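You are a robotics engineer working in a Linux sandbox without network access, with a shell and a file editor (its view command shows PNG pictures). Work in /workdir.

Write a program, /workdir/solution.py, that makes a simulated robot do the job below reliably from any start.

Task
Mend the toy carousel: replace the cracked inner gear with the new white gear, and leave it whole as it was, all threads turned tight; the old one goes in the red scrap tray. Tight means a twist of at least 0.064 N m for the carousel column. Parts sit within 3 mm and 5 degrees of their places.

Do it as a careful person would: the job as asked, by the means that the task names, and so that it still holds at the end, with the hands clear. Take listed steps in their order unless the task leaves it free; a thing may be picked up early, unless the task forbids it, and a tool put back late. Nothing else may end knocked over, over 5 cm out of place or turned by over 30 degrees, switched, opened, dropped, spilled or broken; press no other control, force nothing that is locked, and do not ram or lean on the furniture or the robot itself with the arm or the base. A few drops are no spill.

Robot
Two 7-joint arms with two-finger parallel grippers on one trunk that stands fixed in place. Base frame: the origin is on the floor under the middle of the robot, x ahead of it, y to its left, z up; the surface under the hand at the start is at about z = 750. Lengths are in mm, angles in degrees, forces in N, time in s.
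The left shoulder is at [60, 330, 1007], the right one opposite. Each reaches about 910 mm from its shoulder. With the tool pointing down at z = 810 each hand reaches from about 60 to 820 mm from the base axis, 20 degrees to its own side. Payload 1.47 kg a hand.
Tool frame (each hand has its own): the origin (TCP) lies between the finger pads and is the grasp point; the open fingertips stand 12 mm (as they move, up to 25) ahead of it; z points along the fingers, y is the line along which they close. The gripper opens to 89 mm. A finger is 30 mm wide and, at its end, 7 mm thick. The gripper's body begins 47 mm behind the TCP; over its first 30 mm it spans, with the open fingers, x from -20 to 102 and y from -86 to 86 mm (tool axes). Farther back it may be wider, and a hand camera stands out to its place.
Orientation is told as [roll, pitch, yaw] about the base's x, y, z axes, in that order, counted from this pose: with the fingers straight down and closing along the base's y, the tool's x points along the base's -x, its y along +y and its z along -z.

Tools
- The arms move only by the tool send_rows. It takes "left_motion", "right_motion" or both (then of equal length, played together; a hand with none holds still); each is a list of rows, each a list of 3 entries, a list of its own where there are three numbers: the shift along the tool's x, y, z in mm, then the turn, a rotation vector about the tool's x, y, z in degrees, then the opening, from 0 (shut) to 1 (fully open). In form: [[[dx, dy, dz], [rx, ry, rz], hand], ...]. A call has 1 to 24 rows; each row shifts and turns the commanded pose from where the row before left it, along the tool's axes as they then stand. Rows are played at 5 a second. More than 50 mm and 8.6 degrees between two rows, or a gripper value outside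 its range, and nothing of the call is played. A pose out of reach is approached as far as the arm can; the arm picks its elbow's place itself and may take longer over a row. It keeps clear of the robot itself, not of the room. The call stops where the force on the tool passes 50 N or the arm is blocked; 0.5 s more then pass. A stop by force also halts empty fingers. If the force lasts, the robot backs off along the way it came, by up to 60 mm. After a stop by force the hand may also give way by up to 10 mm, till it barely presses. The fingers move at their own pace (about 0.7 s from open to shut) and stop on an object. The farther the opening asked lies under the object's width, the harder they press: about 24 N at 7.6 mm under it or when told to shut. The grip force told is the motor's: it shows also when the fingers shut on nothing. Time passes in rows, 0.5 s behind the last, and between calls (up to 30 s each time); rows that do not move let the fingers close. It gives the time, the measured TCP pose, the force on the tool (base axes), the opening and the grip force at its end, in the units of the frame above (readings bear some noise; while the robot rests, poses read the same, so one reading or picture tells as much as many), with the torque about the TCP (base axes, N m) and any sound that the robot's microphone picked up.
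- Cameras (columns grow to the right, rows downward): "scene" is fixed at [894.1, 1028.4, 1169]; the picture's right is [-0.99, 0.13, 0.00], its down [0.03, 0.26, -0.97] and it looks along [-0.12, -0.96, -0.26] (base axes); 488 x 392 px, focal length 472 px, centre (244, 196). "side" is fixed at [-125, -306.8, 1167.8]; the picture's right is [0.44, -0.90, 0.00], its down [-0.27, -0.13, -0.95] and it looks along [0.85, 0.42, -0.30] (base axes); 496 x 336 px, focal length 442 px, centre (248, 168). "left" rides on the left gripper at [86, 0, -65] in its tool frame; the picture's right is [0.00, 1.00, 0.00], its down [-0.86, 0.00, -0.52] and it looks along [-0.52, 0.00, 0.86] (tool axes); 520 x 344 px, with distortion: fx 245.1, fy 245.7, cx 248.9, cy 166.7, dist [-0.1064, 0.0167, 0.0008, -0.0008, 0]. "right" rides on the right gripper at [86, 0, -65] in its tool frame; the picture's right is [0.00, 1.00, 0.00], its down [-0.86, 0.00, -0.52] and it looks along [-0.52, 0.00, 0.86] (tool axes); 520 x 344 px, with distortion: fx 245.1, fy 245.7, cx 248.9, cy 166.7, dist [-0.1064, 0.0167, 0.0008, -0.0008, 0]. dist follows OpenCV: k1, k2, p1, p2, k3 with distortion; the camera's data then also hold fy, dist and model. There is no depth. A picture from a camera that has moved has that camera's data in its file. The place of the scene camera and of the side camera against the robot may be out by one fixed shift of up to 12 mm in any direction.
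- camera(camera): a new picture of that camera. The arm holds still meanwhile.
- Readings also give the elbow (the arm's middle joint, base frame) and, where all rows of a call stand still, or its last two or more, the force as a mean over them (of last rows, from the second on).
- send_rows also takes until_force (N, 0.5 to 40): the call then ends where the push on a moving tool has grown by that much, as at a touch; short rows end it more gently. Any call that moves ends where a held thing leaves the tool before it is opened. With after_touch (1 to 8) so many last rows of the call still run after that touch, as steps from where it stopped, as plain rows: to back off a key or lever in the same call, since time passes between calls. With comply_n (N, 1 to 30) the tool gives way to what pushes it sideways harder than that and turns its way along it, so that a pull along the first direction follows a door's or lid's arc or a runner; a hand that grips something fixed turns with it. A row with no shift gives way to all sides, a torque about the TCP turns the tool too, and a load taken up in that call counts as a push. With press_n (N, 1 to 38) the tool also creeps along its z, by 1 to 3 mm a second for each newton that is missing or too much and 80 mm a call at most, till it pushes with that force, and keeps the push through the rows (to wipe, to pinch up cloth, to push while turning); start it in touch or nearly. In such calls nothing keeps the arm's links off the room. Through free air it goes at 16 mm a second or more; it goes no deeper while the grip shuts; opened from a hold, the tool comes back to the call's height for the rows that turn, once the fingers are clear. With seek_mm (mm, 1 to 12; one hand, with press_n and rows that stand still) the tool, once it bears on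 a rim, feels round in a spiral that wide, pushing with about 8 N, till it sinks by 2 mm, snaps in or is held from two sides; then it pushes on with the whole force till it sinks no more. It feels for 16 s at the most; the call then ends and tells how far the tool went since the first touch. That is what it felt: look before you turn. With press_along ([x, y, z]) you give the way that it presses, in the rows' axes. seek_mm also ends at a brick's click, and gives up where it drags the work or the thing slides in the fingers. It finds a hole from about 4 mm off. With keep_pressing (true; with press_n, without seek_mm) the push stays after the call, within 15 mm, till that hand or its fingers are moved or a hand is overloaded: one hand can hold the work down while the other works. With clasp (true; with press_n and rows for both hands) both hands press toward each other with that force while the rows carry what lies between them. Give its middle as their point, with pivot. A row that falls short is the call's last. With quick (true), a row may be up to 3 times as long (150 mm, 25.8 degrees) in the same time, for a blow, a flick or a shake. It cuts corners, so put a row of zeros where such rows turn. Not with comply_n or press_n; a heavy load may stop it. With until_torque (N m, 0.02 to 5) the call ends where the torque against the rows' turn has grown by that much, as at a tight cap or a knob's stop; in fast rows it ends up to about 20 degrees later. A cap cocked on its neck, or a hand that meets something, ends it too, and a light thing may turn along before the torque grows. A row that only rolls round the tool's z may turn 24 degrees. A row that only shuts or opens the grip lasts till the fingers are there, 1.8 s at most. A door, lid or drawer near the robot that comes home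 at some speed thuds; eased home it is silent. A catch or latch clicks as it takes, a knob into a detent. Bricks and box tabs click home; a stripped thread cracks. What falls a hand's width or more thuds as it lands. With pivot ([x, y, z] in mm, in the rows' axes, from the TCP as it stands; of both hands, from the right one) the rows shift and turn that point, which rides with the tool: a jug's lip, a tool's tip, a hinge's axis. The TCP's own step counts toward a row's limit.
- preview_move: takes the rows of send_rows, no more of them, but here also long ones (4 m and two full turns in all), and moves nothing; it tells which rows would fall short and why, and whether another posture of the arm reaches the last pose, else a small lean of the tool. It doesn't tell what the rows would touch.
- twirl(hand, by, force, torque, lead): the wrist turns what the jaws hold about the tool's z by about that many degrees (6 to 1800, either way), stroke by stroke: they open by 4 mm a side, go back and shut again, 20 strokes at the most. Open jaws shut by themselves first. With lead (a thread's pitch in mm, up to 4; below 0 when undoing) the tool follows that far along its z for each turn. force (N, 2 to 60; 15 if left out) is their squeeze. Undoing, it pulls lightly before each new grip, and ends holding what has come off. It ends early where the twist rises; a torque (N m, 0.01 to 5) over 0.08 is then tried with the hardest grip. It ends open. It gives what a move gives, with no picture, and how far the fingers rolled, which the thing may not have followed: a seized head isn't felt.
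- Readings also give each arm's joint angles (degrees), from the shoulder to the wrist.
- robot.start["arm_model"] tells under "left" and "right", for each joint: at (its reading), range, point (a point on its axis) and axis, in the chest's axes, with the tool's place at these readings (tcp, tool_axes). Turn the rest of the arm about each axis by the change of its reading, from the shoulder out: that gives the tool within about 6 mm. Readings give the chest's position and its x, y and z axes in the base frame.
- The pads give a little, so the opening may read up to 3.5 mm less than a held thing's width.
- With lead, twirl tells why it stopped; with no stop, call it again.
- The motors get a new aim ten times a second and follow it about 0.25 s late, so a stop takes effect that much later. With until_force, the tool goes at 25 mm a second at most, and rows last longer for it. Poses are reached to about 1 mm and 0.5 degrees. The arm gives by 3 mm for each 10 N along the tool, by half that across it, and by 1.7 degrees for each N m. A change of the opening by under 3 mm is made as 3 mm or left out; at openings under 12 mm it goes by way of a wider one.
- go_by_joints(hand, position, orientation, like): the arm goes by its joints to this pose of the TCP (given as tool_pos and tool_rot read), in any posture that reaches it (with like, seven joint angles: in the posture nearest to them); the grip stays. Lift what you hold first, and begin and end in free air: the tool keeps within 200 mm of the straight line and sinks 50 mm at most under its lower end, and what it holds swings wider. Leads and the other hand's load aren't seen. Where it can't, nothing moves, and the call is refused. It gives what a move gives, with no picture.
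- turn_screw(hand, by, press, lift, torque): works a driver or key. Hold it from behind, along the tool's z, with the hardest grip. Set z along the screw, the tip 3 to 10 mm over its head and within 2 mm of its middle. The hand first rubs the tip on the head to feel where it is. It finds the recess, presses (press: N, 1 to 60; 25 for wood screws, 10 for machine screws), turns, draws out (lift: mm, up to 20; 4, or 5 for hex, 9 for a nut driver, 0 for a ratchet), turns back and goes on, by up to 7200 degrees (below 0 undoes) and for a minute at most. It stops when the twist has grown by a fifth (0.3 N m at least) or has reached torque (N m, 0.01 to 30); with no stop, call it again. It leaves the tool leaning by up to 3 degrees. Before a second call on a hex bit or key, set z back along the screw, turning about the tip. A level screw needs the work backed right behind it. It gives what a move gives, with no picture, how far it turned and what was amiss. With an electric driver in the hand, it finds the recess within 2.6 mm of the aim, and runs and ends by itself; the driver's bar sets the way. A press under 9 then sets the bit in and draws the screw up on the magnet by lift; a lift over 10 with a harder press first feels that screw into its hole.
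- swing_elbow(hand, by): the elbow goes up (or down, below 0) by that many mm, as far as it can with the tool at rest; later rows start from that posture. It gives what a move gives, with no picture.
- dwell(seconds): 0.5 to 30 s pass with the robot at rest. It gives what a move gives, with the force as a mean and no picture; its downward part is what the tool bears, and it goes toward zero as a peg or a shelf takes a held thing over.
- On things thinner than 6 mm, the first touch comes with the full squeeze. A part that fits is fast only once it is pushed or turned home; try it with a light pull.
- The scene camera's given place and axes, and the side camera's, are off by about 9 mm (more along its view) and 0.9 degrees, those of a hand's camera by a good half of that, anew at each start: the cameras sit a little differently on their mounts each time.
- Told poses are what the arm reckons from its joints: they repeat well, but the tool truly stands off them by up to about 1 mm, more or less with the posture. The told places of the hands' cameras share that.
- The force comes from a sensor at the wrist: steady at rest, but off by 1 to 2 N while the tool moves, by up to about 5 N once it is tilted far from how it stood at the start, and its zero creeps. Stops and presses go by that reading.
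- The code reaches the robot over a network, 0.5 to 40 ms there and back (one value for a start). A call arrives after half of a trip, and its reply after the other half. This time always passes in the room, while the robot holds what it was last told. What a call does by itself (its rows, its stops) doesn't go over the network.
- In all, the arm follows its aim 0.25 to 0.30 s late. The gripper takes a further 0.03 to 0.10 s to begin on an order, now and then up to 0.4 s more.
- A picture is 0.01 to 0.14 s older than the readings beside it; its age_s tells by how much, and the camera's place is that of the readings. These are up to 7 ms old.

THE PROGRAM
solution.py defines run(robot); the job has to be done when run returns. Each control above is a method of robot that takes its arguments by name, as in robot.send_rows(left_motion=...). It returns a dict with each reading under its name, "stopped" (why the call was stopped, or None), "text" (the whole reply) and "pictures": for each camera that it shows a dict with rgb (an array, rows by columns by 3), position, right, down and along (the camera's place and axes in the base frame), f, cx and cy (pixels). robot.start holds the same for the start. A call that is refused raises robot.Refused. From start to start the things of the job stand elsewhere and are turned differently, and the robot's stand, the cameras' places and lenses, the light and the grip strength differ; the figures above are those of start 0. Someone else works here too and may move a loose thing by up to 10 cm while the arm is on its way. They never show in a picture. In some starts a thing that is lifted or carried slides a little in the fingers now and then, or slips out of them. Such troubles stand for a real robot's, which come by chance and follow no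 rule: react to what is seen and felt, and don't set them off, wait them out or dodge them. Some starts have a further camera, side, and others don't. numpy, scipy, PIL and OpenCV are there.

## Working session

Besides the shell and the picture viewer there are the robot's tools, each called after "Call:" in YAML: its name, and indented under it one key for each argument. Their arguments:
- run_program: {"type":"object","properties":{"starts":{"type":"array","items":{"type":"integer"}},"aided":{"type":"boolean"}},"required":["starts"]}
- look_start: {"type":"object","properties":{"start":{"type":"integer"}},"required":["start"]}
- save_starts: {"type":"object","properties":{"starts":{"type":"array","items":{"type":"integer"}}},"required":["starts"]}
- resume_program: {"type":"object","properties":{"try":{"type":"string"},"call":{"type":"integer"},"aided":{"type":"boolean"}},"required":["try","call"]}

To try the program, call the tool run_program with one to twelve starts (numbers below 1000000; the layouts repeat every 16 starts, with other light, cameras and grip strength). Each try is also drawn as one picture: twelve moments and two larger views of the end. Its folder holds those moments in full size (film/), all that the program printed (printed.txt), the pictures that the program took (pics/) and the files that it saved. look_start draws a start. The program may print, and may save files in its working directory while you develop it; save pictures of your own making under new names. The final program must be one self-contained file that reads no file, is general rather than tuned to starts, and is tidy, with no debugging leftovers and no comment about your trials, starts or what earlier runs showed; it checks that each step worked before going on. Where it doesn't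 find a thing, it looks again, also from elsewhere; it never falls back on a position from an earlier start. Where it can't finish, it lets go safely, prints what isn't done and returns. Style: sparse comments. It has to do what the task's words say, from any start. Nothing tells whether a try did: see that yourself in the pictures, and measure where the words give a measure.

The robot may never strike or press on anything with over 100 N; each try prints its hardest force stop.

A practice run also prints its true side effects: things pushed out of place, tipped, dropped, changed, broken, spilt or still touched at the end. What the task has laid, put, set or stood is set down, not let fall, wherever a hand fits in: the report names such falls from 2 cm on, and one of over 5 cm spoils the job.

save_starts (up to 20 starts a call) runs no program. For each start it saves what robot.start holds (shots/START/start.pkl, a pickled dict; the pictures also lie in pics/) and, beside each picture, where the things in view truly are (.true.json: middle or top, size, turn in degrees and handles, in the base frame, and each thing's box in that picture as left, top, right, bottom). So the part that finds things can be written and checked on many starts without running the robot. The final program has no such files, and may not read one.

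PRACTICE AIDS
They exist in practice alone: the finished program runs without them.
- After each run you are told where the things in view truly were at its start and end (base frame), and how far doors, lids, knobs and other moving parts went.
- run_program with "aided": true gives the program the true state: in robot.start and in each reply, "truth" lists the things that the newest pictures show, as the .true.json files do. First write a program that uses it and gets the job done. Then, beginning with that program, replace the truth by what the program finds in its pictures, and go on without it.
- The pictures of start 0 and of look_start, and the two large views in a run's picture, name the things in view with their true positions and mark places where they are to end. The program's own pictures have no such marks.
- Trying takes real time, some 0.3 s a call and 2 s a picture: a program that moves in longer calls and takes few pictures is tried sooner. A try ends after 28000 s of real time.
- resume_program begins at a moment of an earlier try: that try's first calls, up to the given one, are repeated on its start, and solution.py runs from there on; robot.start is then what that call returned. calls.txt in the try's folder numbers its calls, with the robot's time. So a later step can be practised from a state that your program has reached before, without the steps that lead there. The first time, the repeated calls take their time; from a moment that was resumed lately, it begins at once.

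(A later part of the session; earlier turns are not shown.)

```bash
cd /workdir && sed -n 1180,1736p solution.py
```

```text
            if score > 0.4:
                self.pose[part] = pose
                self.built.append(part)
        if part not in self.built:
            self.search(part)
        self.lost = None

    def grip_turns(self, part):
        """The twists of the wrist with which the fingers can close on the part."""
        pose = self.pose[part]
        outward = self.arm.outward(pose)
        if tipped(pose):
            return np.clip(wrap(bearing(pose[4:]) + np.array([90, 270]) - outward), -165, 165)
        if part is PLATFORM:
            turns = wrap(pose[3] + np.arange(45, 360, 90) - outward)
        elif part in GEARS and part in self.built:
            turns = wrap(self.pose[BASE][3] + np.array([0, 180]) - outward)
        else:
            return TURNS
        return turns[abs(turns) <= Arm.TWIST]

    def stance(self, part):
        """The TCP, yaw and tilt for gripping the part where it stands or lies."""
        arm, pose = self.arm, self.pose[part]
        built_in = part in self.built
        lying = tipped(pose) and not built_in
        feet = [pose[:3] + (0, 0, part.entry - part.seat + 12 if built_in else 30)]
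        if part is CANOPY:
            feet.append(at(self.plan[part], self.table + 30) if built_in
                        else at(self.pose[BASE], self.table + part.entry + 10))
        least = self.gear_tilt if part is NEW_GEAR else 0
        most = 60 if not built_in else 25 if part is CANOPY else 10 if part in GEARS else 0
        options = []
        for tilt in range(STEEPEST - 90, 50, 5) if tipped(pose) else range(least, most + 1, 5):
            for turn in self.grip_turns(part):
                yaw = arm.outward(pose) + turn
                tcp = grip_point(part, pose, yaw, tilt)
                spare = min(arm.spare(foot + tcp - pose[:3], arm.outward(foot) + turn, tilt) for foot in feet)
                room, righting = self.clearance(tcp, yaw, tilt, part), righted(part, pose, yaw, tilt)
                if spare > 0 and righting and (room > -8 or not lying):
                    tight = max(0, 14 - room) + arm.cramped(tcp, tilt)
                    cost = 8 * righting[0] if lying and part.wide else 170 * (tilt != least)
                    cost += abs(tilt) + abs(turn) / 10 + 12 * tight
                    cost += 360 * abs(righting[1]) / max(lean(pose), 1) - 6 * (abs(yaw - arm.yaw) < 15)
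                    cost += 150 * sum(norm(tcp - place) < 25 and abs(yaw - way) < 30 for place, way in self.bumps)
                    options.append((cost, tcp, yaw, tilt))
        if not options:
            raise Stuck(f"the {part.name} is out of the hand's reach")
        return min(options, key=lambda option: option[0])[1:]

    def hover(self, part):
        """Bring the open hand over the part, wherever it now is, and measure it."""
        if self.arm.flipped:
            self.stow(self.arm)
        for _ in range(5):
            tcp, yaw, tilt = self.stance(part)
            self.arm.asked = part.width + 20
            self.travel(tcp + (0, 0, 50), yaw, tilt)
            if not self.see(self.look(), part, 24):
                self.search(part)
                continue
            again, yaw_again, tilt_again = self.stance(part)
            if norm(again - tcp) < 10 and abs(yaw_again - yaw) < 12 and tilt_again == tilt:
                return again, yaw_again, tilt
        raise Mishap(f"the {part.name} could not be approached")

    # ------------------------------------------------------------ gripping and setting down

    def holds(self, part):
        return abs(self.arm.opening - part.width) < 3.5 and self.arm.read("finger_force") > 4

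    def pull(self):
        """How hard the load draws the hand down."""
        return self.idle_force - self.arm.read("force")[2]

    def load_pose(self):
        arm, load = self.arm, self.load
        return pose_of(arm.tcp + arm.axes @ load.foot, arm.axes @ load.axes)

    def check_load(self):
        if self.load and not self.holds(self.load.part):
            part, pose = self.load.part, self.load_pose()
            self.load, self.lost = None, part
            self.pose[part] = upright(pose, self.pose[part][2], pose[3])
            raise Mishap(f"the {part.name} slipped out of the fingers")

    def grasp(self, part):
        arm = self.arm
        tcp, yaw, tilt = self.hover(part)
        self.go(arm.nearest(at(tcp, arm.aim[2]), yaw, tilt), yaw, tilt)
        if arm.move(tcp, step=5, until_force=4):
            if arm.tcp[2] > tcp[2] + 7:
                self.bumps.append((tcp, yaw))
                raise Mishap(f"the fingers met something on their way to the {part.name}")
            self.go(arm.tcp + (0, 0, 1.5))
        before = self.pose[part].copy()
        if not self.see(self.look(), part, 8) or norm(self.pose[part][:2] - before[:2]) > 6:
            raise Mishap(f"the {part.name} is no longer between the fingers")
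        self.close_on(part, yaw, tilt)

    def close_on(self, part, yaw, tilt):
        arm, pose = self.arm, self.pose[part]
        self.settle(np.zeros(3), grip_point(part, pose, yaw, tilt), tilt)
        self.idle_force = arm.read("force")[2]
        arm.grip(part.width - 12)
        if not self.holds(part):
            raise Mishap(f"the fingers did not close on the {part.name}")
        foot = (pose[:3] - arm.tcp) @ arm.axes * (1, 0, 1)
        tilt, slant = righted(part, pose, yaw, tilt)
        self.load = Load(part, foot, tool_axes(0, tilt + slant, yaw - pose[3]).T, tilt, abs(slant))

    def measure_slide(self, view):
        """Note how far the load has slid down in the fingers."""
        load, pose = self.load, self.load_pose()
        if lean(pose) < 3 and (load.tilt < 12 or load.part is CANOPY):
            pose[2] -= SLIDE
            high, score = height_over(view, load.part.shape, pose, SLIDE + 2)
            if score > 0.5 and abs(SLIDE - high) > 1.5:
                load.foot = load.foot - (SLIDE - high) * self.arm.axes[2]
                load.drop += SLIDE - high

    def carry(self, foot, yaw):
        self.travel(foot - tool_axes(0, self.load.tilt, yaw) @ self.load.foot, yaw, self.load.tilt)

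    def release(self):
        part, pose = self.load.part, self.load_pose()
        self.pose[part] = pose if self.load.slant else upright(pose, pose[2], pose[3])
        self.load = None
        self.arm.grip(part.width + 18)

    def withdraw(self, by=50):
        arm = self.arm
        self.go(arm.aim + (0, 0, min(by, 25)))
        self.go(arm.nearest(arm.aim + (0, 0, by - 25), arm.yaw, arm.tilt))

    def free_cells(self, part):
        """Places within reach, their distance from clutter or the edge, from known things, and their cost."""
        cells, room, own = (a[::2, ::2].reshape((-1,) + a.shape[2:])
                            for a in (self.map.cells, self.map.room, self.map.own_top))
        radius = self.main.radius(cells)
        usable = (room > 24) & (radius > 280) & (radius < UPRIGHT_REACH + 70)
        cells, room, own = cells[usable], room[usable], own[usable]
        taken = list(self.blocked)
        for other, pose in self.pose.items():
            if other in (TRAY, DISH):
                taken += [(placed(np.array([ring.x, ring.y, 0]), pose)[:2], ring.outer) for ring in other.shape]
            elif other is not part and (other is BASE or other not in self.built):
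                taken.append((pose[:2], ELBOW_ROOM.get(other, other.radius)))
        gaps = np.min([norm(cells - xy) - size for xy, size in taken], axis=0)
        return cells, room, gaps, 0.03 * norm(cells - self.pose[BASE][:2]) + 12 * ~own

    def choose_spot(self, part):
        """A free place for this part that leaves room for those still to come."""
        waiting = [part] + [p for p in self.built if p in OUTER_PARTS and p is not part and OLD_GEAR in self.built]
        if part is not NEW_GEAR and self.main.radius(self.pose[NEW_GEAR]) > 700:
            waiting.append(NEW_GEAR)
        cells, room, gaps, cost = self.free_cells(part)
        size = {p: ELBOW_ROOM.get(p, p.radius) for p in waiting}
        beyond = np.maximum(self.main.radius(cells) - UPRIGHT_REACH, 0)
        costs = {p: cost + beyond * (0.15 if p is CANOPY else 1000) for p in waiting}
        if COLUMN in costs:  # it may topple and roll, and must stay within reach
            costs[COLUMN] += 0.25 * np.maximum(self.main.radius(cells) - 600, 0) + 0.3 * np.maximum(80 - room, 0)
        if NEW_GEAR in costs:
            costs[NEW_GEAR] += np.maximum(self.fetcher.radius(cells) - 760, 0)
        if self.load:
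            costs[part] += 1000 * np.maximum(beyond - 4 * self.load.tilt * (part is CANOPY), 0)
            costs[part] += 1000 * self.arm.cramped(cells, self.load.tilt)

        def rate(p, spots):
            left = np.min([gaps] + [norm(cells - xy) - size[q] for q, xy in spots.items() if q is not p], axis=0)
            margin = np.minimum(left - size[p], room - max(0.8 * p.radius, 30))
            return np.minimum(margin, 40) + 4 * np.minimum(margin, 14) - costs[p], margin

        random, plans = np.random.default_rng(0), []
        for attempt in range(60):
            spots = {p: xy for p, xy in self.plan.items() if p in waiting and not attempt}
            for p in sorted(waiting, key=lambda p: -p.radius + random.normal(0, 15)):
                pull = cells @ random.normal(0, 0.15, 2) + random.normal(0, 0.15) * norm(cells - self.pose[BASE][:2])
                spots.setdefault(p, cells[(rate(p, spots)[0] + pull).argmax()])
            for p in waiting * 3:
                spots[p] = cells[rate(p, spots)[0].argmax()]
            plans.append((sum(rate(p, spots)[0][norm(cells - spots[p]).argmin()] for p in waiting), spots))
        self.plan = max(plans, key=lambda plan: plan[0])[1]
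        value, margin = rate(part, self.plan)
        if self.load and (self.load.tilt or self.load.slant) and part is not CANOPY:
            for k in np.argsort(-value)[:1200:4]:
                value[k] += 100 - 5 * self.best_yaw(at(cells[k], self.table))[1]
        best = value.argmax()
        if margin[best] < -4:
            raise Stuck(f"there is no room to set the {part.name} down")
        return cells[best]

    def best_yaw(self, foot):
        """The yaw at which the loaded hand has most room at this place, and how far short of ideal it is."""
        load, options = self.load, []
        tilt = load.tilt if load.slant < 90 else STEEPEST - 90  # what is left lying must be stood up later
        for turn in TURNS:
            yaw = self.arm.outward(foot) + turn
            tcp = foot - tool_axes(0, load.tilt, yaw) @ load.foot
            options.append((yaw, abs(turn) / 10 + max(0, 18 - self.clearance(tcp, yaw, tilt, load.part))
                            + 10 * max(0, -self.arm.spare(tcp + (0, 0, 50), yaw, tilt))))
            if options[-1][1] <= abs(turn) / 10:
                break
        return min(options, key=lambda option: option[1])

    def set_down(self):
        """Rest the load on a free place of the table."""
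        part = self.load.part
        level = self.table + part.foot_height(self.load.slant)
        for leeway in (8, 8, SLIDE):
            foot = at(self.choose_spot(part), level)
            self.carry(foot + (0, 0, SLIDE + 4), self.best_yaw(foot)[0])
            self.look()
            if self.touch_down(level) and abs(self.load_pose()[2] - level) < leeway:
                self.release()
                self.pose[part][2] = level
                self.withdraw()
                if not self.see(self.look(), part, 24):
                    raise Mishap(f"the {part.name} does not stand where it was set down")
                return
            self.blocked.append((foot[:2], 0.6 * part.radius))
            self.withdraw()
        raise Stuck(f"the {part.name} could not be set down")

    def touch_down(self, level):
        """Lower the load until it rests; tells whether it does."""
        for _ in range(4):
            start = self.arm.tcp[2]
            touched = self.lower(start - (self.load_pose()[2] - level) - 7 - max(self.load.drop, 0))
            if not touched or self.load_pose()[2] < level + 2 or self.arm.tcp[2] > start - 1:
                break
        return touched

    # ------------------------------------------------------------ taking apart

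    def lift_off(self, part):
        self.grasp(part)
        if part in self.built:
            self.old_yaw.setdefault(part, self.pose[part][3])
            if part is COLUMN:
                self.unscrew()
            self.go(self.arm.aim + (0, 0, self.table + part.entry + 12 - self.load_pose()[2]), step=12)
            if self.pull() > 5:
                raise Mishap(f"the carousel comes up with the {part.name}")
            self.built.remove(part)
            if part is OLD_GEAR:
                self.gear_tilt = self.load.tilt
            if part is OLD_GEAR and self.see(self.look(), BASE, 8):
                self.pin = (self.pose[part][:3] - self.pose[BASE][:3]) @ pose_axes(self.pose[BASE])
        else:
            self.pick_up(part)

    def pick_up(self, part):
        """Raise a gripped part off the table, and put it back if the grip has gone slack."""
        arm, pose = self.arm, self.pose[part]
        opening, force = arm.opening, arm.read("finger_force")
        self.go(arm.aim + (0, 0, 25), step=12)
        if arm.opening < opening - 0.9 or arm.read("finger_force") < force / 2:
            self.lower(arm.aim[2] - 28)
            self.release()
            self.pose[part] = pose
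            raise Mishap(f"the {part.name} slid in the fingers")

    def remove(self, part):
        if part not in self.built:
            self.hover(part)
        for _ in range(4):
            if part in self.built or tipped(self.pose[part]):
                self.lift_off(part)
                self.set_down()

    def scrap(self, part):
        if part in self.built:
            self.visit(BASE)
        self.lift_off(part)
        arm = self.arm
        self.visit_tray()
        foot = at(self.pose[TRAY], self.table + TRAY_FLOOR)
        yaw = arm.outward(foot)
        tilt = arm.least_tilt(foot + (0, 0, part.grip + 50), yaw)
        self.travel(foot + (0, 0, 30) - tool_axes(0, tilt, yaw) @ self.load.foot, yaw, tilt)
        level = foot[2] + part.foot_height(lean(self.load_pose()))
        if not self.touch_down(level) or self.load_pose()[2] > level + 9:
            raise Mishap("the cracked gear could not be set in the tray")
        self.release()
        self.pose[part][2] = foot[2]
        self.withdraw(90)
        view = self.look()
        seen = self.see_tray(view) and self.see(view, part, 24)
        if not seen or norm(self.pose[part][:2] - self.pose[TRAY][:2]) > 45:
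            raise Mishap("the cracked gear is not in the tray")

    def visit_tray(self):
        """Measure the scrap tray from its near side, where the load does not hide it."""
        for _ in range(4):
            known = self.pose[TRAY][:2].copy()
            yaw = self.arm.outward(known)
            self.travel(at(known + 65 * heading(yaw), self.table + 125), yaw, 10)
            if not self.see_tray(self.look()):
                self.find_tray(TRAY, "red", list(self.sweep(known)))
            elif norm(self.pose[TRAY][:2] - known) < 25:
                return
        raise Stuck("the scrap tray was not found")

    def see_tray(self, view):
        found = TableMap([view], self.pose[TRAY][:2], 220).trays("red")
        if found:
            self.pose[TRAY] = upright(found[0][0], self.table, found[0][1])
        return bool(found)

    # ------------------------------------------------------------ the thread

    def regrip(self, turn):
        """Let go of the column, turn the hand to this twist and grip it again; undo any creep of the base."""
        arm = self.arm
        self.release()
        arm.roll(arm.outward(arm.aim) + turn - arm.yaw + 0.01)
        if not self.see(self.look(), COLUMN, 8):
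            raise Mishap("the column is no longer between the fingers")
        self.close_on(COLUMN, arm.yaw, 0)
        creep = norm(self.pose[COLUMN][:2] - self.home)
        if creep > 20:  # not creep: someone has moved the carousel
            self.home = self.pose[COLUMN][:2].copy()
        elif creep > 2.5:
            self.go(at(self.home, arm.aim[2]), step=2)

    def column_holds(self):
        """Whether the column holds back when it is raised a little; if not, it stays raised."""
        arm, height = self.arm, self.arm.tcp[2]
        for _ in range(8):
            arm.send([((0, 0, -1.5), (0, 0, 0))])
            holds = self.pull() > 3.2
            if holds or arm.tcp[2] > height + 3:
                break
        arm.sync()
        if holds:
            self.go(at(arm.aim, height - 1))
        return holds

    def unscrew(self):
        arm = self.arm
        self.home = self.pose[COLUMN][:2].copy()
        for _ in range(16):
            self.regrip(-Arm.TWIST)
            if self.undone > THREAD_TURN + 300 and not self.column_holds():
                return
            arm.roll(2 * Arm.TWIST)
            self.undone += 2 * Arm.TWIST
            self.check_load()
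        raise Stuck("the column does not come off its thread")

    def tighten(self):
        """Screw the column down from the start of its thread, with the hand at its full twist."""
        arm, idle_twists = self.arm, []
        self.undone = THREAD_TURN
        for stroke in range(16):
            if stroke:
                self.regrip(Arm.TWIST)
            idle_twists.append(arm.twist())
            end = arm.outward(arm.aim) - Arm.TWIST
            while arm.yaw > end + 8:
                start = arm.yaw
                stopped = arm.roll(end - start, 22 if self.undone > 250 else 6, until_torque=0.05, press_n=3)
                tight = stopped and self.snug(end - 20, np.clip(np.median(idle_twists), -0.02, 0.04))
                self.undone -= start - arm.yaw
                self.check_load()
                if tight:
                    self.undone = 0.0
                    return
                if not stopped or arm.yaw > start - 1:
                    break
            if not stroke and not self.column_holds():
                self.built.remove(COLUMN)
                raise Mishap("the column has not caught its thread")
        raise Stuck("the column does not come tight")

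    def snug(self, end, idle_twist):
        """Turn on by single degrees while the thread resists; tells whether it came tight."""
        arm, twists = self.arm, []
        while arm.yaw > end:
            arm.roll(-1.0)
            twists.append(arm.twist() - idle_twist)
            if (twists[-1] > 2.5 * TIGHT or len(twists) > 3 and np.mean(twists[-4:]) > 1.6 * TIGHT
                    or len(twists) > 30 and np.median(twists[-12:]) > 1.3 * TIGHT):
                print(f"the column is tight at {np.mean(twists[-3:]):.2f} N m")
                return True
            if len(twists) > 2 and max(twists[-3:]) < 0.7 * TIGHT:
                break
        return False

    # ------------------------------------------------------------ putting together

    def fetch(self, part):
        """Take a loose part with the fingers straight down, first bringing it nearer if need be."""
        for _ in range(5):
            self.use(self.fetcher if part is NEW_GEAR and self.main.radius(self.pose[part]) > 800 else self.main)
            self.lift_off(part)
            fitting_tilt = self.gear_tilt if part is NEW_GEAR else 0
            if self.arm is self.main and not self.load.slant and (part is CANOPY or self.load.tilt == fitting_tilt):
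                return
            if self.main.radius(self.pose[part]) < UPRIGHT_REACH:
                self.blocked.append((self.pose[part][:2], 0))
            self.set_down()
        raise Mishap(f"the {part.name} could not be brought within reach")

    def seat_of(self, part):
        return placed(self.pin, self.pose[BASE])[:2] if part in GEARS else self.pose[self.guide()][:2]

    def fitting_yaw(self, part):
        """The hand's yaw for building the load in: turned as it was before, or clear of the spindle."""
        outward = self.arm.outward(self.pose[BASE])
        if part in GEARS:
            return outward + wrap(self.pose[BASE][3] - outward, 180)
        if part is COLUMN:
            return outward + Arm.TWIST
        turn = wrap(self.arm.yaw + self.old_yaw[part] - self.load_pose()[3] - outward)
        if self.load.tilt or abs(turn) > Arm.TWIST:
            turn = wrap(turn, {CANOPY: 60, PLATFORM: 90}.get(part, 360))
        return outward + np.clip(turn, -Arm.TWIST, Arm.TWIST)

    def line_up(self, part):
        """Bring the load right over its seat, after a look to see that the carousel has not moved."""
        guide = BASE if part in GEARS else self.guide()
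        for aside in (40, 20, 60) if part.wide else (0,) if part in GEARS else (0, 0, 0):
            known, yaw = self.pose[guide].copy(), self.fitting_yaw(part)
            self.carry(at(self.seat_of(part) + aside * heading(yaw), self.table + part.entry + SLIDE), yaw)
            view = self.look()
            if (still_there(view, self.shape_of(guide), known) if part.wide
                    else self.see(view, guide, 24) and norm(self.pose[guide][:2] - known[:2]) < 4):
                break
        else:
            self.set_down()
            self.visit(guide)
            raise Mishap("the carousel was not where it had been")
        foot = at(self.seat_of(part), self.table + part.entry + 8)
        self.go(foot - tool_axes(0, self.load.tilt, yaw) @ self.load.foot)
        self.settle(self.load.foot, foot, self.load.tilt)

    def slide_on(self, part):
        """Lower the load to its seat, feeling for the hole and for the mesh where it catches."""
        arm = self.arm
        level = self.table + (THREAD_START if part is COLUMN else part.seat)
        rolls = [-14, 7] if part in (NEW_GEAR, WHEEL) else []
        self.idle_force = arm.read("force")[2]
        for attempt in range(6):
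            if not self.touch_down(level):
                break
            if 2.5 < self.load_pose()[2] - level < 16:
                self.look()
            high = self.load_pose()[2] - level
            doubt = max(self.load.drop, 0) if part is COLUMN and not attempt else 0
            if high + doubt < 2.5:
                return
            if high < min(16, part.entry - part.seat - 7) and part not in (COLUMN, CANOPY):
                if not rolls:
                    return
                arm.roll(rolls.pop(), 2, press_n=3)
            else:
                threaded_on = part is not COLUMN and high < part.entry - part.seat - 7
                arm.rest(2, press_n=6, seek_mm=2 if threaded_on else 4, press_along=list(map(float, -arm.axes[2])))
            arm.sync()
            self.check_load()
        raise Mishap(f"the {part.name} did not go onto its seat")

    def fit(self, part):
        self.fetch(part)
        self.line_up(part)
        self.slide_on(part)
        self.built.append(part)
        if part is COLUMN:
            self.tighten()
        self.release()
        self.pose[part][2] = self.table + part.seat
        self.withdraw()
        view = self.look()
        high, score = height_over(view, part.shape, self.pose[part], 12)
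        if high > MISFIT and score > 0.3 or not self.see(view, part, 8):
            self.recover(part)
            if part not in self.built or tipped(self.pose[part]) or self.pose[part][2] > self.table + part.seat:
                raise Mishap(f"the {part.name} does not sit in its place")

    # ------------------------------------------------------------ the whole job

    def insist(self, step, part):
        problem = None
        for _ in range(8):
            try:
                if problem:
                    print(f"{problem}; trying again")
                    self.back_off()
                if self.lost:
                    self.recover(self.lost)
                return step(part)
            except Mishap as mishap:
                problem = mishap
        raise Stuck(problem)

    def back_off(self):
        """Get the hand empty and clear."""
        arm = self.arm
        arm.sync()
        if self.load and self.load.part in self.built:
            self.touch_down(self.table + self.load.part.seat)
            self.release()
        if self.load:
            self.withdraw()
            self.set_down()
            return
        arm.rest()
        if arm.opening > arm.asked + 1.5:  # something still hangs in the fingers
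            self.lower(self.table + 30)
        arm.grip(max(arm.asked, arm.opening + 18))
        self.withdraw()

    def mend(self):
        self.survey()
        while self.steps:
            _, step, part = self.steps[0]
            self.insist(step, part)
            self.steps.pop(0)
        self.stow(self.arm)

    def give_up(self, failures):
        with suppress(*failures):
            self.back_off()
        with suppress(*failures):
            if self.load:
                self.lower(self.table)
                self.release()
                self.withdraw()
            self.stow(self.arm)


def grip_point(part, pose, yaw, tilt):
    """The TCP that has the pads on the part's axis, their lowest corner as low as with no tilt."""
    pads = placed(np.array([0, 0, part.grip - 12]), pose) + (0, 0, heading(abs(tilt)) @ (12, 15) - 12)
    return pads - 12 * tool_axes(0, tilt, yaw)[:, 2]


def righted(part, pose, yaw, tilt):
    """The tilt that rests a part gripped like this as upright as can be, and the lean that then remains."""
    way = np.sign(pose[4:] @ heading(yaw - 90))
    for slant in (0, *part.topple):
        goal = round(tilt + way * (lean(pose) - slant))
        if 0 <= goal <= STEEPEST and slant < lean(pose) + 3:
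            return goal, way * slant
    return None


def run(robot):
    job, failures = Job(robot), (Stuck, Mishap, robot.Refused)
    try:
        job.mend()
    except failures as problem:
        job.give_up(failures)
        print(f"Stopped: {problem}.")
        print("Not done:", "; ".join(f"{verb} the {part.name}" for verb, _, part in job.steps) or "draw the hand back")
```

```bash
cd /workdir && ls runs/060_start196 && head -5 runs/060_start196/calls.txt | cut -c1-300 && tail -110 runs/060_start196/calls.txt | cut -c1-260
```

```text
calls.txt
film
film.png
pics
printed.txt
solution.py
1 3.1 s send_rows
2 8.5 s send_rows
3 9.9 s send_rows
4 10.6 s send_rows
5 16.0 s send_rows
435 618.8 s send_rows
436 619.7 s send_rows
437 620.9 s send_rows
438 622.4 s send_rows
439 626.7 s send_rows
440 627.7 s send_rows
441 628.4 s send_rows
442 628.5 s camera
443 629.8 s send_rows
444 631.8 s send_rows
445 635.4 s send_rows
446 636.2 s send_rows
447 636.9 s send_rows
448 637.7 s send_rows
449 638.4 s send_rows
450 639.2 s send_rows
451 640.1 s send_rows
452 643.0 s send_rows
453 643.8 s send_rows
454 643.8 s camera
455 644.7 s send_rows
456 645.4 s send_rows
457 646.2 s send_rows
458 647.1 s send_rows
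459 648.7 s send_rows
460 651.9 s send_rows
461 653.7 s send_rows
462 656.6 s send_rows
463 657.4 s send_rows
464 657.4 s camera
465 658.3 s send_rows
466 659.1 s send_rows
467 659.8 s send_rows
468 660.8 s send_rows
469 661.9 s send_rows
470 665.5 s send_rows
471 667.3 s send_rows
472 669.8 s send_rows
473 670.6 s send_rows
474 670.6 s camera
475 671.5 s send_rows
476 672.6 s send_rows
477 673.8 s send_rows
478 677.8 s send_rows
479 679.3 s send_rows
480 682.2 s send_rows
481 683.0 s send_rows
482 683.0 s camera
483 683.9 s send_rows
484 685.1 s send_rows
485 688.2 s send_rows
486 689.2 s send_rows
487 691.9 s send_rows
488 692.7 s send_rows
489 692.7 s camera
490 693.8 s send_rows
491 697.0 s send_rows
492 697.9 s send_rows
493 700.6 s send_rows
494 701.4 s send_rows
495 701.4 s camera
496 702.3 s send_rows
497 703.0 s send_rows
498 703.8 s send_rows
499 704.7 s send_rows
500 711.7 s send_rows
501 712.4 s send_rows
502 713.2 s send_rows
503 713.9 s send_rows
504 714.7 s send_rows
505 715.4 s send_rows
506 716.2 s send_rows
507 716.9 s send_rows
508 717.6 s send_rows
509 718.4 s send_rows
510 719.1 s send_rows
511 719.9 s send_rows
512 720.6 s send_rows
513 721.6 s send_rows
514 723.1 s send_rows
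515 723.9 s send_rows
516 725.4 s send_rows
517 725.4 s camera
518 728.0 s send_rows
519 729.6 s send_rows
520 731.1 s send_rows
521 731.8 s send_rows
522 731.9 s camera
523 733.5 s send_rows
524 736.2 s send_rows
525 737.0 s send_rows
526 737.0 s camera
527 737.9 s send_rows
528 738.6 s send_rows
529 739.8 s send_rows
530 740.9 s send_rows
531 743.2 s send_rows
532 745.6 s send_rows
533 747.1 s send_rows
534 747.1 s camera
535 748.5 s send_rows
536 749.3 s send_rows
537 752.3 s send_rows
538 753.3 s send_rows
539 754.0 s send_rows
540 755.0 s send_rows
541 755.8 s send_rows
542 755.8 s camera
543 756.8 s send_rows
544 760.6 s send_rows
```

```bash
cd /workdir && cat dev/mkdev.py && ls dev && cat dev/z_dev.py 2>/dev/null | head -150
```

```text
# usage: mkdev.py [state file|-] [extra file]
import sys,glob,base64
core=''.join(open(f).read() for f in sorted(glob.glob('/workdir/src/*.py')))
open('/workdir/dev/core.py','w').write(core)
st=sys.argv[1] if len(sys.argv)>1 else '-'
r=repr(base64.b64encode(open(st,'rb').read()).decode()) if st!='-' else 'None'
ex=''.join(open(f).read() for f in sys.argv[2:])
open('/workdir/solution.py','w').write(core+open('/workdir/dev/tail.py').read()+f'RESUME = {r}\n'+ex)
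compile(open('/workdir/solution.py').read(),'s','exec')
build.sh
cal.pkl
cal0.py
cal1.py
cal2.py
cal3.py
cal4.py
col.py
core.py
crop.py
e1.py
e10.py
e11.py
e12.py
e13.py
e2.py
e3.py
e4.py
e5.py
e6.py
e7.py
e8.py
e9.py
ed.py
final_050.py
final_056.py
final_060.py
geo.py
lb.py
lib.py
lst.py
m_left.png
m_right.png
m_scene.png
m_side.png
mk.sh
mkdev.py
mont.py
s1
src_022
src_028
src_030
src_036
src_041
src_049
src_056
sumd.py
sume.py
sumk.py
sumo.py
sumr.py
sums.py
sumx.py
sumy.py
t1.py
t10.py
t11.py
t11_0.pk
t11_1.pk
t12.py
t2.py
t3.py
t4.py
t40.py
t41.py
t42.py
t43.py
t44.py
t45.pk
t45.py
t46.py
t47.py
t48.py
t49.py
t5.py
t50.pk
t50.py
t51.py
t52.py
t53.py
t54.py
t55.py
t56.py
t57.py
t58.py
t59.py
t6.py
t7.py
t8.py
t9.py
tail.py
v.png
v2.png
vote.py
vt.py
x1.py
x_178.py
x_c.py
x_drop.py
x_drop2.py
x_drop3.py
x_lost.py
x_over.py
x_p.py
x_slack.py
x_sweep.py
x_tip.py
x_w.py
```

```bash
cd /workdir && cat dev/tail.py; cat dev/sumy.py; cat dev/x_w.py | head -40
```

```text
# ================= development only =================
import time as _time, pickle as _pickle, traceback as _tb, base64 as _b64, zlib as _zlib, io as _io
_F = open('log.txt', 'w', buffering=1)
_T = open('truth.txt', 'w', buffering=1)
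def L(*a): print(*a, file=_F)
def f1(v, n=1): return '[' + ' '.join(f'{x:.{n}f}' for x in np.ravel(v)) + ']'
_NAMES = {'carousel base': BASE, 'white gear': NEW_GEAR, 'carousel cover': COVER, 'horse platform': PLATFORM, 'striped canopy': CANOPY,
          'carousel column': COLUMN, 'scrap tray': TRAY, 'red scrap tray': TRAY, 'blue spares dish': DISH}
_ALL = {p.name: p for p in (BASE, OLD_GEAR, NEW_GEAR, WHEEL, COVER, PLATFORM, COLUMN, CANOPY, TRAY, DISH)}
def _part(name):
    if name in _NAMES: return _NAMES[name]
    if 'cracked' in name: return OLD_GEAR
    if 'wheel' in name and 'rear' not in name and 'front' not in name: return WHEEL
class Spy:
    def __init__(s, robot, n0=0):
        s.r = robot; s.start = robot.start; s.Refused = robot.Refused; s.n = n0; s.truth = {}; s.job = None; s.fresh = set(); s.names = set()
    def __getattr__(s, name):
        def call(**k):
            r = getattr(s.r, name)(**k); s.n += 1
            h = 'left' if 'left_motion' in k else 'right' if 'right_motion' in k else k.get('hand', k.get('camera', 'left'))
            if h not in ('left', 'right'): h = 'left'
            rows = k.get(h + '_motion')
            o = ' '.join(f'{a}={b}' for a, b in k.items() if 'motion' not in a and a not in ('press_along', 'camera'))
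            g = lambda a: r.get(h + '_' + a, np.nan)
            snd = [l for l in r['text'].split('\n') if any(w in l.lower() for w in ('sound', 'heard', 'micro', 'short', 'thud', 'click', 'crack ', 'cracks'))]
            if name == 'camera':
                L(f'#{s.n} pic {h}')
                s.fresh = set()
                for t in r.get('truth', []):
                    p = _part(t['name'])
                    if p and 'centre' in t: s.truth[p] = t; s.fresh.add(p)
                    elif t['name'] not in s.names: s.names.add(t['name']); L('  other', t['name'])
                j = s.job
                _T.write(repr((s.n, {p.name: s.truth[p] for p in s.fresh}, r.get(h + '_grip_width'), j.load.part.name if j and j.load else None)) + '\n')
                if j and j.load and j.load.part in s.fresh:
                    t = s.truth[j.load.part]; p = j.load_pose(); A = j.arm.axes
                    mid = placed(np.array([0, 0, (63 if j.load.part is PLATFORM else j.load.part.height) / 2]), p)
                    L(f'   INHAND {j.load.part.name} true-model(tool) {f1((np.array(t["centre"]) - mid) @ A)} tilt {t.get("tilt")} model lean {lean(p):.1f}')
            else:
                L(f'#{s.n} t{r["time_s"]:.0f} {name if name != "send_rows" else ""}{h[0]}{len(rows) if rows else ""} {o} p{f1(g("tool_pos"))} r{f1(g("tool_rot"))} F{f1(g("force"))} T{f1(g("ft_torque"), 3)} w{g("grip_width")} f{g("finger_force")}',
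                  ('STOP ' + r['stopped'].split('): ')[-1][:90].replace('the force on the tool changed by as much', 'TOUCH')) if r['stopped'] else '', ' | '.join(snd)[:200])
                if name == 'twirl': L(r['text'][:500])
            return r
        return call
def _wrap(name):
    f = getattr(Job, name)
    def g(self, *a, **k):
        L(f'> {name}', *[x.name for x in a if isinstance(x, (Part, Arm))])
        return f(self, *a, **k)
    setattr(Job, name, g)
for _n in ('find_carousel calibrate hover grasp set_down scrap regrip unscrew tighten fetch line_up slide_on search back_off stow '
           'recover give_up inspect visit snug column_holds visit_tray stand_up').split():
    if hasattr(Job, _n): _wrap(_n)
_see = Job.see
def _see2(self, view, part, radius, *a, **k):
    before = self.pose[part].copy(); ok = _see(self, view, part, radius, *a, **k); p = self.pose[part]; t = SPY.truth.get(part) if part in SPY.fresh else None
    L(f'   see {part.name} {ok} {f1(p[:4])} moved {norm(p[:2] - before[:2]):.1f}', f'ERR {f1(p[:2] - t["centre"][:2])} true {t["centre"]} yaw {t.get("yaw")} tilt {t.get("tilt")}' if t else '')
    return ok
Job.see = _see2
_ho = height_over
def height_over(*a):
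    r = _ho(*a); L(f'   drop {SLIDE - r[0]:.1f} match {r[1]:.2f}' if a[3] == SLIDE + 2 else f'   height_over {r[0]:.1f} score {r[1]:.2f}'); return r
_still = still_there
def still_there(*a):
    r = _still(*a); L('   still_there', r); return r
_matches = matches
def matches(view, shape, guess, radius, *a, **k):
    r = _matches(view, shape, guess, radius, *a, **k)
    if radius > 130: L('     matches', *[f'{f1(p[:3], 0)} {s:.2f}' for p, s in r])
    return r
_spot = spot
def spot(view, shape, guess, radius, *a, **k):
    t = _time.process_time(); r = _spot(view, shape, guess, radius, *a, **k); L(f'     spot {shape[0].paint} r{radius} {f1(r[0])} score {r[1]:.2f} {_time.process_time() - t:.1f}s'); return r
class _P(_pickle.Pickler):
    def persistent_id(s, o):
        if isinstance(o, Part): return 'P' + o.name
        if isinstance(o, Spy): return 'S'
        if isinstance(o, View): return 'V'
    def reducer_override(s, o):
        if isinstance(o, type) and o.__name__ in ('Job', 'Arm', 'Load', 'TableMap'): return str, ('CLS' + o.__name__,)
        return NotImplemented
def _state(job):
    def conv(o):
        if isinstance(o, Part): return ('PART', o.name)
        if isinstance(o, Arm): return ('ARM', o.name)
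        if isinstance(o, (Load, TableMap)): return ('OBJ', type(o).__name__, conv({k: v for k, v in vars(o).items() if k != 'views'}))
        if isinstance(o, dict): return {conv(k): conv(v) for k, v in o.items()}
        if isinstance(o, list): return [conv(v) for v in o]
        if isinstance(o, set): return {conv(v) for v in o}
        return o
    return (conv({k: v for k, v in vars(job).items() if k not in ('start_views', 'arms', 'robot', 'steps', 'survey')}),
            [{k: v for k, v in vars(a).items() if k not in ('robot', 'readings')} for a in job.arms])
def _restore(job, state):
    def conv(o):
        if isinstance(o, tuple) and o and isinstance(o[0], str):
            if o[0] == 'PART': return _ALL[o[1]]
            if o[0] == 'ARM': return job.arms[o[1] == 'right']
            if o[0] == 'OBJ':
                x = object.__new__(globals()[o[1]]); vars(x).update(conv(o[2])); return x
        if isinstance(o, dict): return {conv(k): conv(v) for k, v in o.items()}
        if isinstance(o, list): return [conv(v) for v in o]
        if isinstance(o, set): return {conv(v) for v in o}
        return o
    vars(job).update(conv(state[0]))
    for a, d in zip(job.arms, state[1]): vars(a).update(d)
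def snap(job, tag):
    L(f'=== {tag} at call {SPY.n}')
    open(f'state_{SPY.n}.bin', 'wb').write(_zlib.compress(_pickle.dumps((SPY.n, tag, _state(job)))))
_insist = Job.insist
_SKIP = [None]
def _insist2(self, step, part):
    tag = f'{step.__name__ if step.__name__ != "g" else "scrap"} {part.name}'
    if _SKIP[0] and _SKIP[0] != tag: return
    _SKIP[0] = None
    snap(self, tag)
    return _insist(self, step, part)
Job.insist = _insist2
_print = print
_COUNT = [0]
MAXMIS = 4
def print(*a, **k):
    if 'file' not in k:
        _print('PRINT', *a, file=_F)
        if 'again' in str(a[0]):
            _COUNT[0] += 1
            if _COUNT[0] > MAXMIS: raise SystemError('dev limit: ' + a[0])
    _print(*a, **k)
_init = Job.__init__
def _init2(self, robot):
    _init(self, robot); SPY.job = self
    if RESUME:
        SPY.n, _SKIP[0], state = _pickle.loads(_zlib.decompress(_b64.b64decode(RESUME)))
        _restore(self, state); self.survey = lambda: None
Job.__init__ = _init2
_run = run
def run(robot):
    global SPY
    SPY = Spy(robot)
    if RESUME and 'arm_model' not in robot.start: robot.start['arm_model'] = {n: {'point': [[60, y, 0]]} for n, y in (('left', 330), ('right', -330))}
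    if RESUME: robot.start.setdefault('pictures', {})
    try:
        (EXPERIMENT if 'EXPERIMENT' in globals() else _run)(SPY)
    except Exception:
        L(_tb.format_exc()); _print(_tb.format_exc()[-120:])
import sys,re,numpy as np
w=lambda a,p=360:(a+p/2)%p-p/2
for d in sys.argv[1:]:
    T={t[0]:t[1] for t in map(eval,open(d+'/truth.txt'))}
    last={}; out=[]; b0=None
    for l in open(d+'/log.txt'):
        m=re.match(r'#(\d+) pic',l)
        if m: last.update(T[int(m[1])])
        if l.startswith(('=== remove column','=== remove platform','=== fit column','=== fit canopy','=== fit platform','=== fit cover')):
            b0=b0 if b0 is not None else last['base']['yaw']
            out.append(f"{l.split()[1][:3]}:{l.split()[2][:4]} b{w(last['base']['yaw']-b0):.0f} p{w(last['platform']['yaw']-b0):.0f} |")
    print(d.split('/')[-1],*out)
PLACE = (525, 712)
CASES = [(WHEEL, 0, 1), (WHEEL, 100, 1), (WHEEL, -60, 1)]
```

```bash
cd /workdir && for d in runs/04[4-9]_* runs/05[0-9]_*; do if [ -s $d/truth.txt ]; then python dev/sumy.py $d 2>/dev/null; fi; done | tail -70
```

```text
045_start141 rem:colu b0 p0 |
045_start142 rem:colu b0 p0 |
045_start143 rem:colu b0 p0 | rem:plat b2 p2 |
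045_start144
045_start145 rem:colu b0 p0 |
045_start146
046_start141 rem:colu b0 p0 | rem:plat b0 p0 | fit:cove b0 p32 | fit:plat b0 p32 | fit:colu b0 p-5 | fit:cano b-6 p-64 |
046_start142 rem:colu b0 p0 | rem:plat b0 p0 | fit:cove b-2 p-18 | fit:plat b-2 p-18 | fit:colu b-2 p1 |
046_start143 rem:colu b0 p0 | rem:plat b0 p0 | fit:cove b0 p12 | fit:plat b0 p12 | fit:colu b0 p14 |
046_start144 rem:colu b0 p0 | rem:plat b0 p0 | fit:cove b0 p19 | fit:plat b0 p19 | fit:colu b0 p1 |
046_start145 rem:colu b0 p0 | rem:plat b0 p0 | fit:cove b0 p-73 | fit:plat b0 p-73 | fit:colu b0 p1 | fit:cano b0 p1 |
046_start146 rem:colu b0 p0 | rem:plat b1 p1 | fit:cove b1 p-50 | fit:plat b1 p-50 | fit:colu b1 p12 |
049_start141 rem:colu b0 p0 | rem:plat b1 p1 | fit:cove b0 p-33 | fit:plat b0 p-33 | fit:colu b0 p1 | fit:cano b-11 p-10 |
049_start142 rem:colu b0 p0 | rem:plat b0 p0 | fit:cove b0 p-16 | fit:plat b0 p-16 | fit:colu b0 p0 | fit:cano b-2 p-2 |
049_start143 rem:colu b0 p0 | rem:plat b0 p0 |
049_start144 rem:colu b0 p0 | rem:plat b1 p2 | fit:cove b2 p-79 | fit:plat b2 p-79 | fit:colu b2 p-3 | fit:cano b-2 p-7 |
049_start145 rem:colu b0 p0 | rem:plat b3 p3 | fit:cove b3 p-85 | fit:plat b3 p-85 | fit:colu b3 p2 |
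049_start146 rem:colu b0 p0 | rem:plat b0 p0 | fit:cove b0 p-49 | fit:plat b0 p-49 | fit:colu b0 p-10 |
053_start143 fit:cove b0 p-45 | fit:plat b0 p-45 | fit:colu b0 p0 | fit:cano b2 p1 |
055_start159 rem:colu b0 p0 | rem:plat b0 p0 | fit:cove b0 p-126 | fit:plat b0 p-126 | fit:colu b0 p9 | fit:cano b-1 p8 |
055_start160 rem:colu b0 p0 | rem:plat b0 p0 |
055_start161 rem:colu b0 p0 | rem:plat b-1 p-1 |
055_start162 rem:colu b0 p0 | rem:plat b0 p0 | fit:cove b0 p-6 | fit:plat b0 p-6 | fit:colu b0 p-1 | fit:cano b-2 p-2 |
055_start163 rem:colu b0 p0 | rem:plat b-1 p-1 | fit:cove b-1 p53 | fit:plat b-1 p53 | fit:colu b-1 p-2 | fit:cano b2 p1 |
055_start164 rem:colu b0 p0 | rem:plat b1 p1 | fit:cove b1 p6 | fit:plat b1 p6 | fit:colu b1 p0 | fit:cano b-2 p-3 |
055_start165 rem:colu b0 p0 | rem:plat b0 p0 | fit:cove b0 p-11 | fit:plat b0 p-11 | fit:colu b0 p-1 | fit:cano b-7 p-8 |
055_start166 rem:colu b0 p0 | rem:plat b-1 p-1 | fit:cove b0 p-102 | fit:plat b0 p-102 | fit:colu b0 p-91 | fit:cano b0 p-92 |
055_start167 rem:colu b0 p0 | rem:plat b0 p0 | fit:cove b0 p-4 | fit:plat b0 p-4 | fit:colu b0 p-2 | fit:cano b0 p-1 |
055_start168 rem:colu b0 p0 | rem:plat b1 p1 | fit:cove b1 p15 | fit:plat b1 p15 | fit:colu b1 p-2 | fit:cano b2 p-1 |
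057_start178 rem:colu b0 p0 | rem:plat b0 p0 | fit:cove b0 p-47 | fit:plat b0 p-47 | fit:colu b0 p14 | fit:cano b1 p15 |
059_start181 rem:colu b0 p0 | rem:plat b1 p1 | fit:cove b1 p123 | fit:plat b1 p123 | fit:colu b1 p8 | fit:cano b1 p8 |
059_start182 rem:colu b0 p0 | rem:plat b1 p1 | fit:cove b0 p-46 | fit:plat b0 p-46 | fit:colu b0 p2 | fit:cano b2 p4 |
059_start183 rem:colu b0 p0 | rem:plat b0 p0 | fit:cove b0 p-38 |
059_start184 rem:colu b0 p0 | rem:plat b1 p1 | fit:cove b2 p15 | fit:plat b2 p15 | fit:colu b2 p4 | fit:cano b-1 p1 |
059_start185 rem:colu b0 p0 | rem:plat b0 p0 | fit:cove b0 p71 | fit:plat b0 p71 | fit:colu b0 p2 | fit:cano b-2 p0 |
059_start186 rem:colu b0 p0 | rem:plat b0 p0 | fit:cove b0 p12 | fit:plat b0 p12 | fit:colu b0 p-5 | fit:cano b3 p-2 |
```

```bash
cd /workdir && python dev/mkdev.py - && echo built
```

```text
built
```

Call:
run_program:
  starts: [196,187,191]
  aided: true

```text
start 196: the program ran to its end; ended at 736 s after 555 calls; force stops 0; side effects: none; picture: runs/061_start196/film.png
truly, at the start (base frame, mm): carousel base middle [642.0, -142.0, 804.0], turned -139.0 degrees; white gear middle [819.0, 165.0, 766.0], turned -159.0 degrees; carousel cover middle [642.0, -142.0, 799.0], turned -139.0 degrees; horse platform middle [642.0, -142.0, 855.0], turned -139.0 degrees; striped canopy middle [642.0, -142.0, 941.0], turned -139.0 degrees; carousel column middle [642.0, -142.0, 888.0], turned -139.0 degrees; scrap tray top [485.0, -232.0, 754.0], turned -125.0 degrees; red scrap tray middle [485.0, -232.0, 759.0], turned -125.0 degrees
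truly, at the end (base frame, mm): carousel base middle [643.0, -142.0, 804.0], turned -139.0 degrees; white gear middle [616.0, -166.0, 782.0], turned -138.0 degrees; carousel cover middle [643.0, -143.0, 799.0], turned -139.0 degrees; horse platform middle [643.0, -142.0, 855.0], turned -139.0 degrees; striped canopy middle [643.0, -142.0, 941.0], turned -142.0 degrees; carousel column middle [643.0, -142.0, 889.0], turned 64.0 degrees; cracked inner gear middle [484.0, -231.0, 766.0], turned -168.0 degrees; scrap tray top [485.0, -232.0, 754.0], turned -125.0 degrees
truly, parts that move: rear wheels turns from 0 (shut) to 360 (open) degrees: 0 at the start, 0 to 0 on the way, 0 at the end; drive stick turns from 0 (shut) to 25 (open) degrees: -0 at the start, -0 to -0 on the way, -0 at the end; front wheels turns from 0 (shut) to 360 (open) degrees: 0 at the start, 0 to 0 on the way, 0 at the end; light button slides from 0 (shut) to 3 (open) mm: -0 at the start, -0 to -0 on the way, -0 at the end; blue pencil case lid turns from 0 (shut) to 115 (open) degrees: -0 at the start, -0 to -0 on the way, -0 at the end
the column is tight at 0.11 N m

start 187: the program ran to its end; ended at 662 s after 531 calls; force stops 0; side effects: none; picture: runs/061_start187/film.png
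truly, at the start (base frame, mm): carousel base middle [574.0, 15.0, 804.0], turned 179.0 degrees; white gear middle [833.0, 119.0, 766.0], turned -132.0 degrees; carousel cover middle [574.0, 15.0, 799.0], turned 179.0 degrees; horse platform middle [574.0, 15.0, 855.0], turned 179.0 degrees; striped canopy middle [574.0, 15.0, 941.0], turned 179.0 degrees; carousel column middle [574.0, 15.0, 888.0], turned 179.0 degrees; scrap tray top [473.0, -240.0, 754.0], turned -131.0 degrees; red scrap tray middle [473.0, -240.0, 759.0], turned -131.0 degrees
truly, at the end (base frame, mm): carousel base middle [574.0, 15.0, 804.0], turned 179.0 degrees; white gear middle [538.0, 15.0, 782.0], turned -113.0 degrees; carousel cover middle [574.0, 14.0, 799.0], turned 176.0 degrees; horse platform middle [575.0, 15.0, 855.0], turned 173.0 degrees; striped canopy middle [575.0, 15.0, 941.0], turned -178.0 degrees; carousel column middle [574.0, 15.0, 889.0], turned -39.0 degrees; cracked inner gear middle [473.0, -239.0, 766.0], turned 127.0 degrees; scrap tray top [473.0, -240.0, 754.0], turned -131.0 degrees
truly, parts that move: front wheels turns from 0 (shut) to 360 (open) degrees: 0 at the start, 0 to 0 on the way, 0 at the end; rear wheels turns from 0 (shut) to 360 (open) degrees: 0 at the start, 0 to 0 on the way, 0 at the end; drive stick turns from 0 (shut) to 25 (open) degrees: -0 at the start, -0 to -0 on the way, -0 at the end
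the cover slipped out of the fingers; trying again
the column is tight at 0.11 N m

start 191: the program ran to its end; ended at 598 s after 478 calls; force stops 0; side effects: none; picture: runs/061_start191/film.png
truly, at the start (base frame, mm): carousel base middle [468.0, 378.0, 804.0], turned -113.0 degrees; white gear middle [463.0, 651.0, 766.0], turned -92.0 degrees; carousel cover middle [468.0, 378.0, 799.0], turned -113.0 degrees; horse platform middle [468.0, 378.0, 855.0], turned -113.0 degrees; striped canopy middle [468.0, 378.0, 941.0], turned -113.0 degrees; carousel column middle [468.0, 378.0, 888.0], turned -113.0 degrees; scrap tray top [478.0, 125.0, 754.0], turned -87.0 degrees; red scrap tray middle [478.0, 125.0, 759.0], turned -87.0 degrees; blue spares dish middle [463.0, 651.0, 759.0], turned -92.0 degrees
truly, at the end (base frame, mm): carousel base middle [467.0, 376.0, 804.0], turned -113.0 degrees; white gear middle [452.0, 343.0, 782.0], turned -63.0 degrees; carousel cover middle [467.0, 376.0, 799.0], turned -112.0 degrees; horse platform middle [467.0, 376.0, 855.0], turned -112.0 degrees; striped canopy middle [467.0, 376.0, 941.0], turned -112.0 degrees; carousel column middle [467.0, 376.0, 889.0], turned 74.0 degrees; cracked inner gear middle [475.0, 125.0, 766.0], turned 154.0 degrees; scrap tray top [478.0, 125.0, 754.0], turned -87.0 degrees; blue spares dish middle [463.0, 651.0, 759.0], turned -92.0 degrees
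truly, parts that move: drive stick turns from 0 (shut) to 25 (open) degrees: -0 at the start, -0 to -0 on the way, -0 at the end; rear wheels turns from 0 (shut) to 360 (open) degrees: 0 at the start, 0 to 0 on the way, 0 at the end; front wheels turns from 0 (shut) to 360 (open) degrees: 0 at the start, 0 to 0 on the way, 0 at the end; pink box lid turns from 0 (shut) to 115 (open) degrees: -0 at the start, -0 to -0 on the way, -0 at the end; blue pencil case lid turns from 0 (shut) to 115 (open) degrees: -0 at the start, -0 to -0 on the way, -0 at the end
the column is tight at 0.11 N m
```

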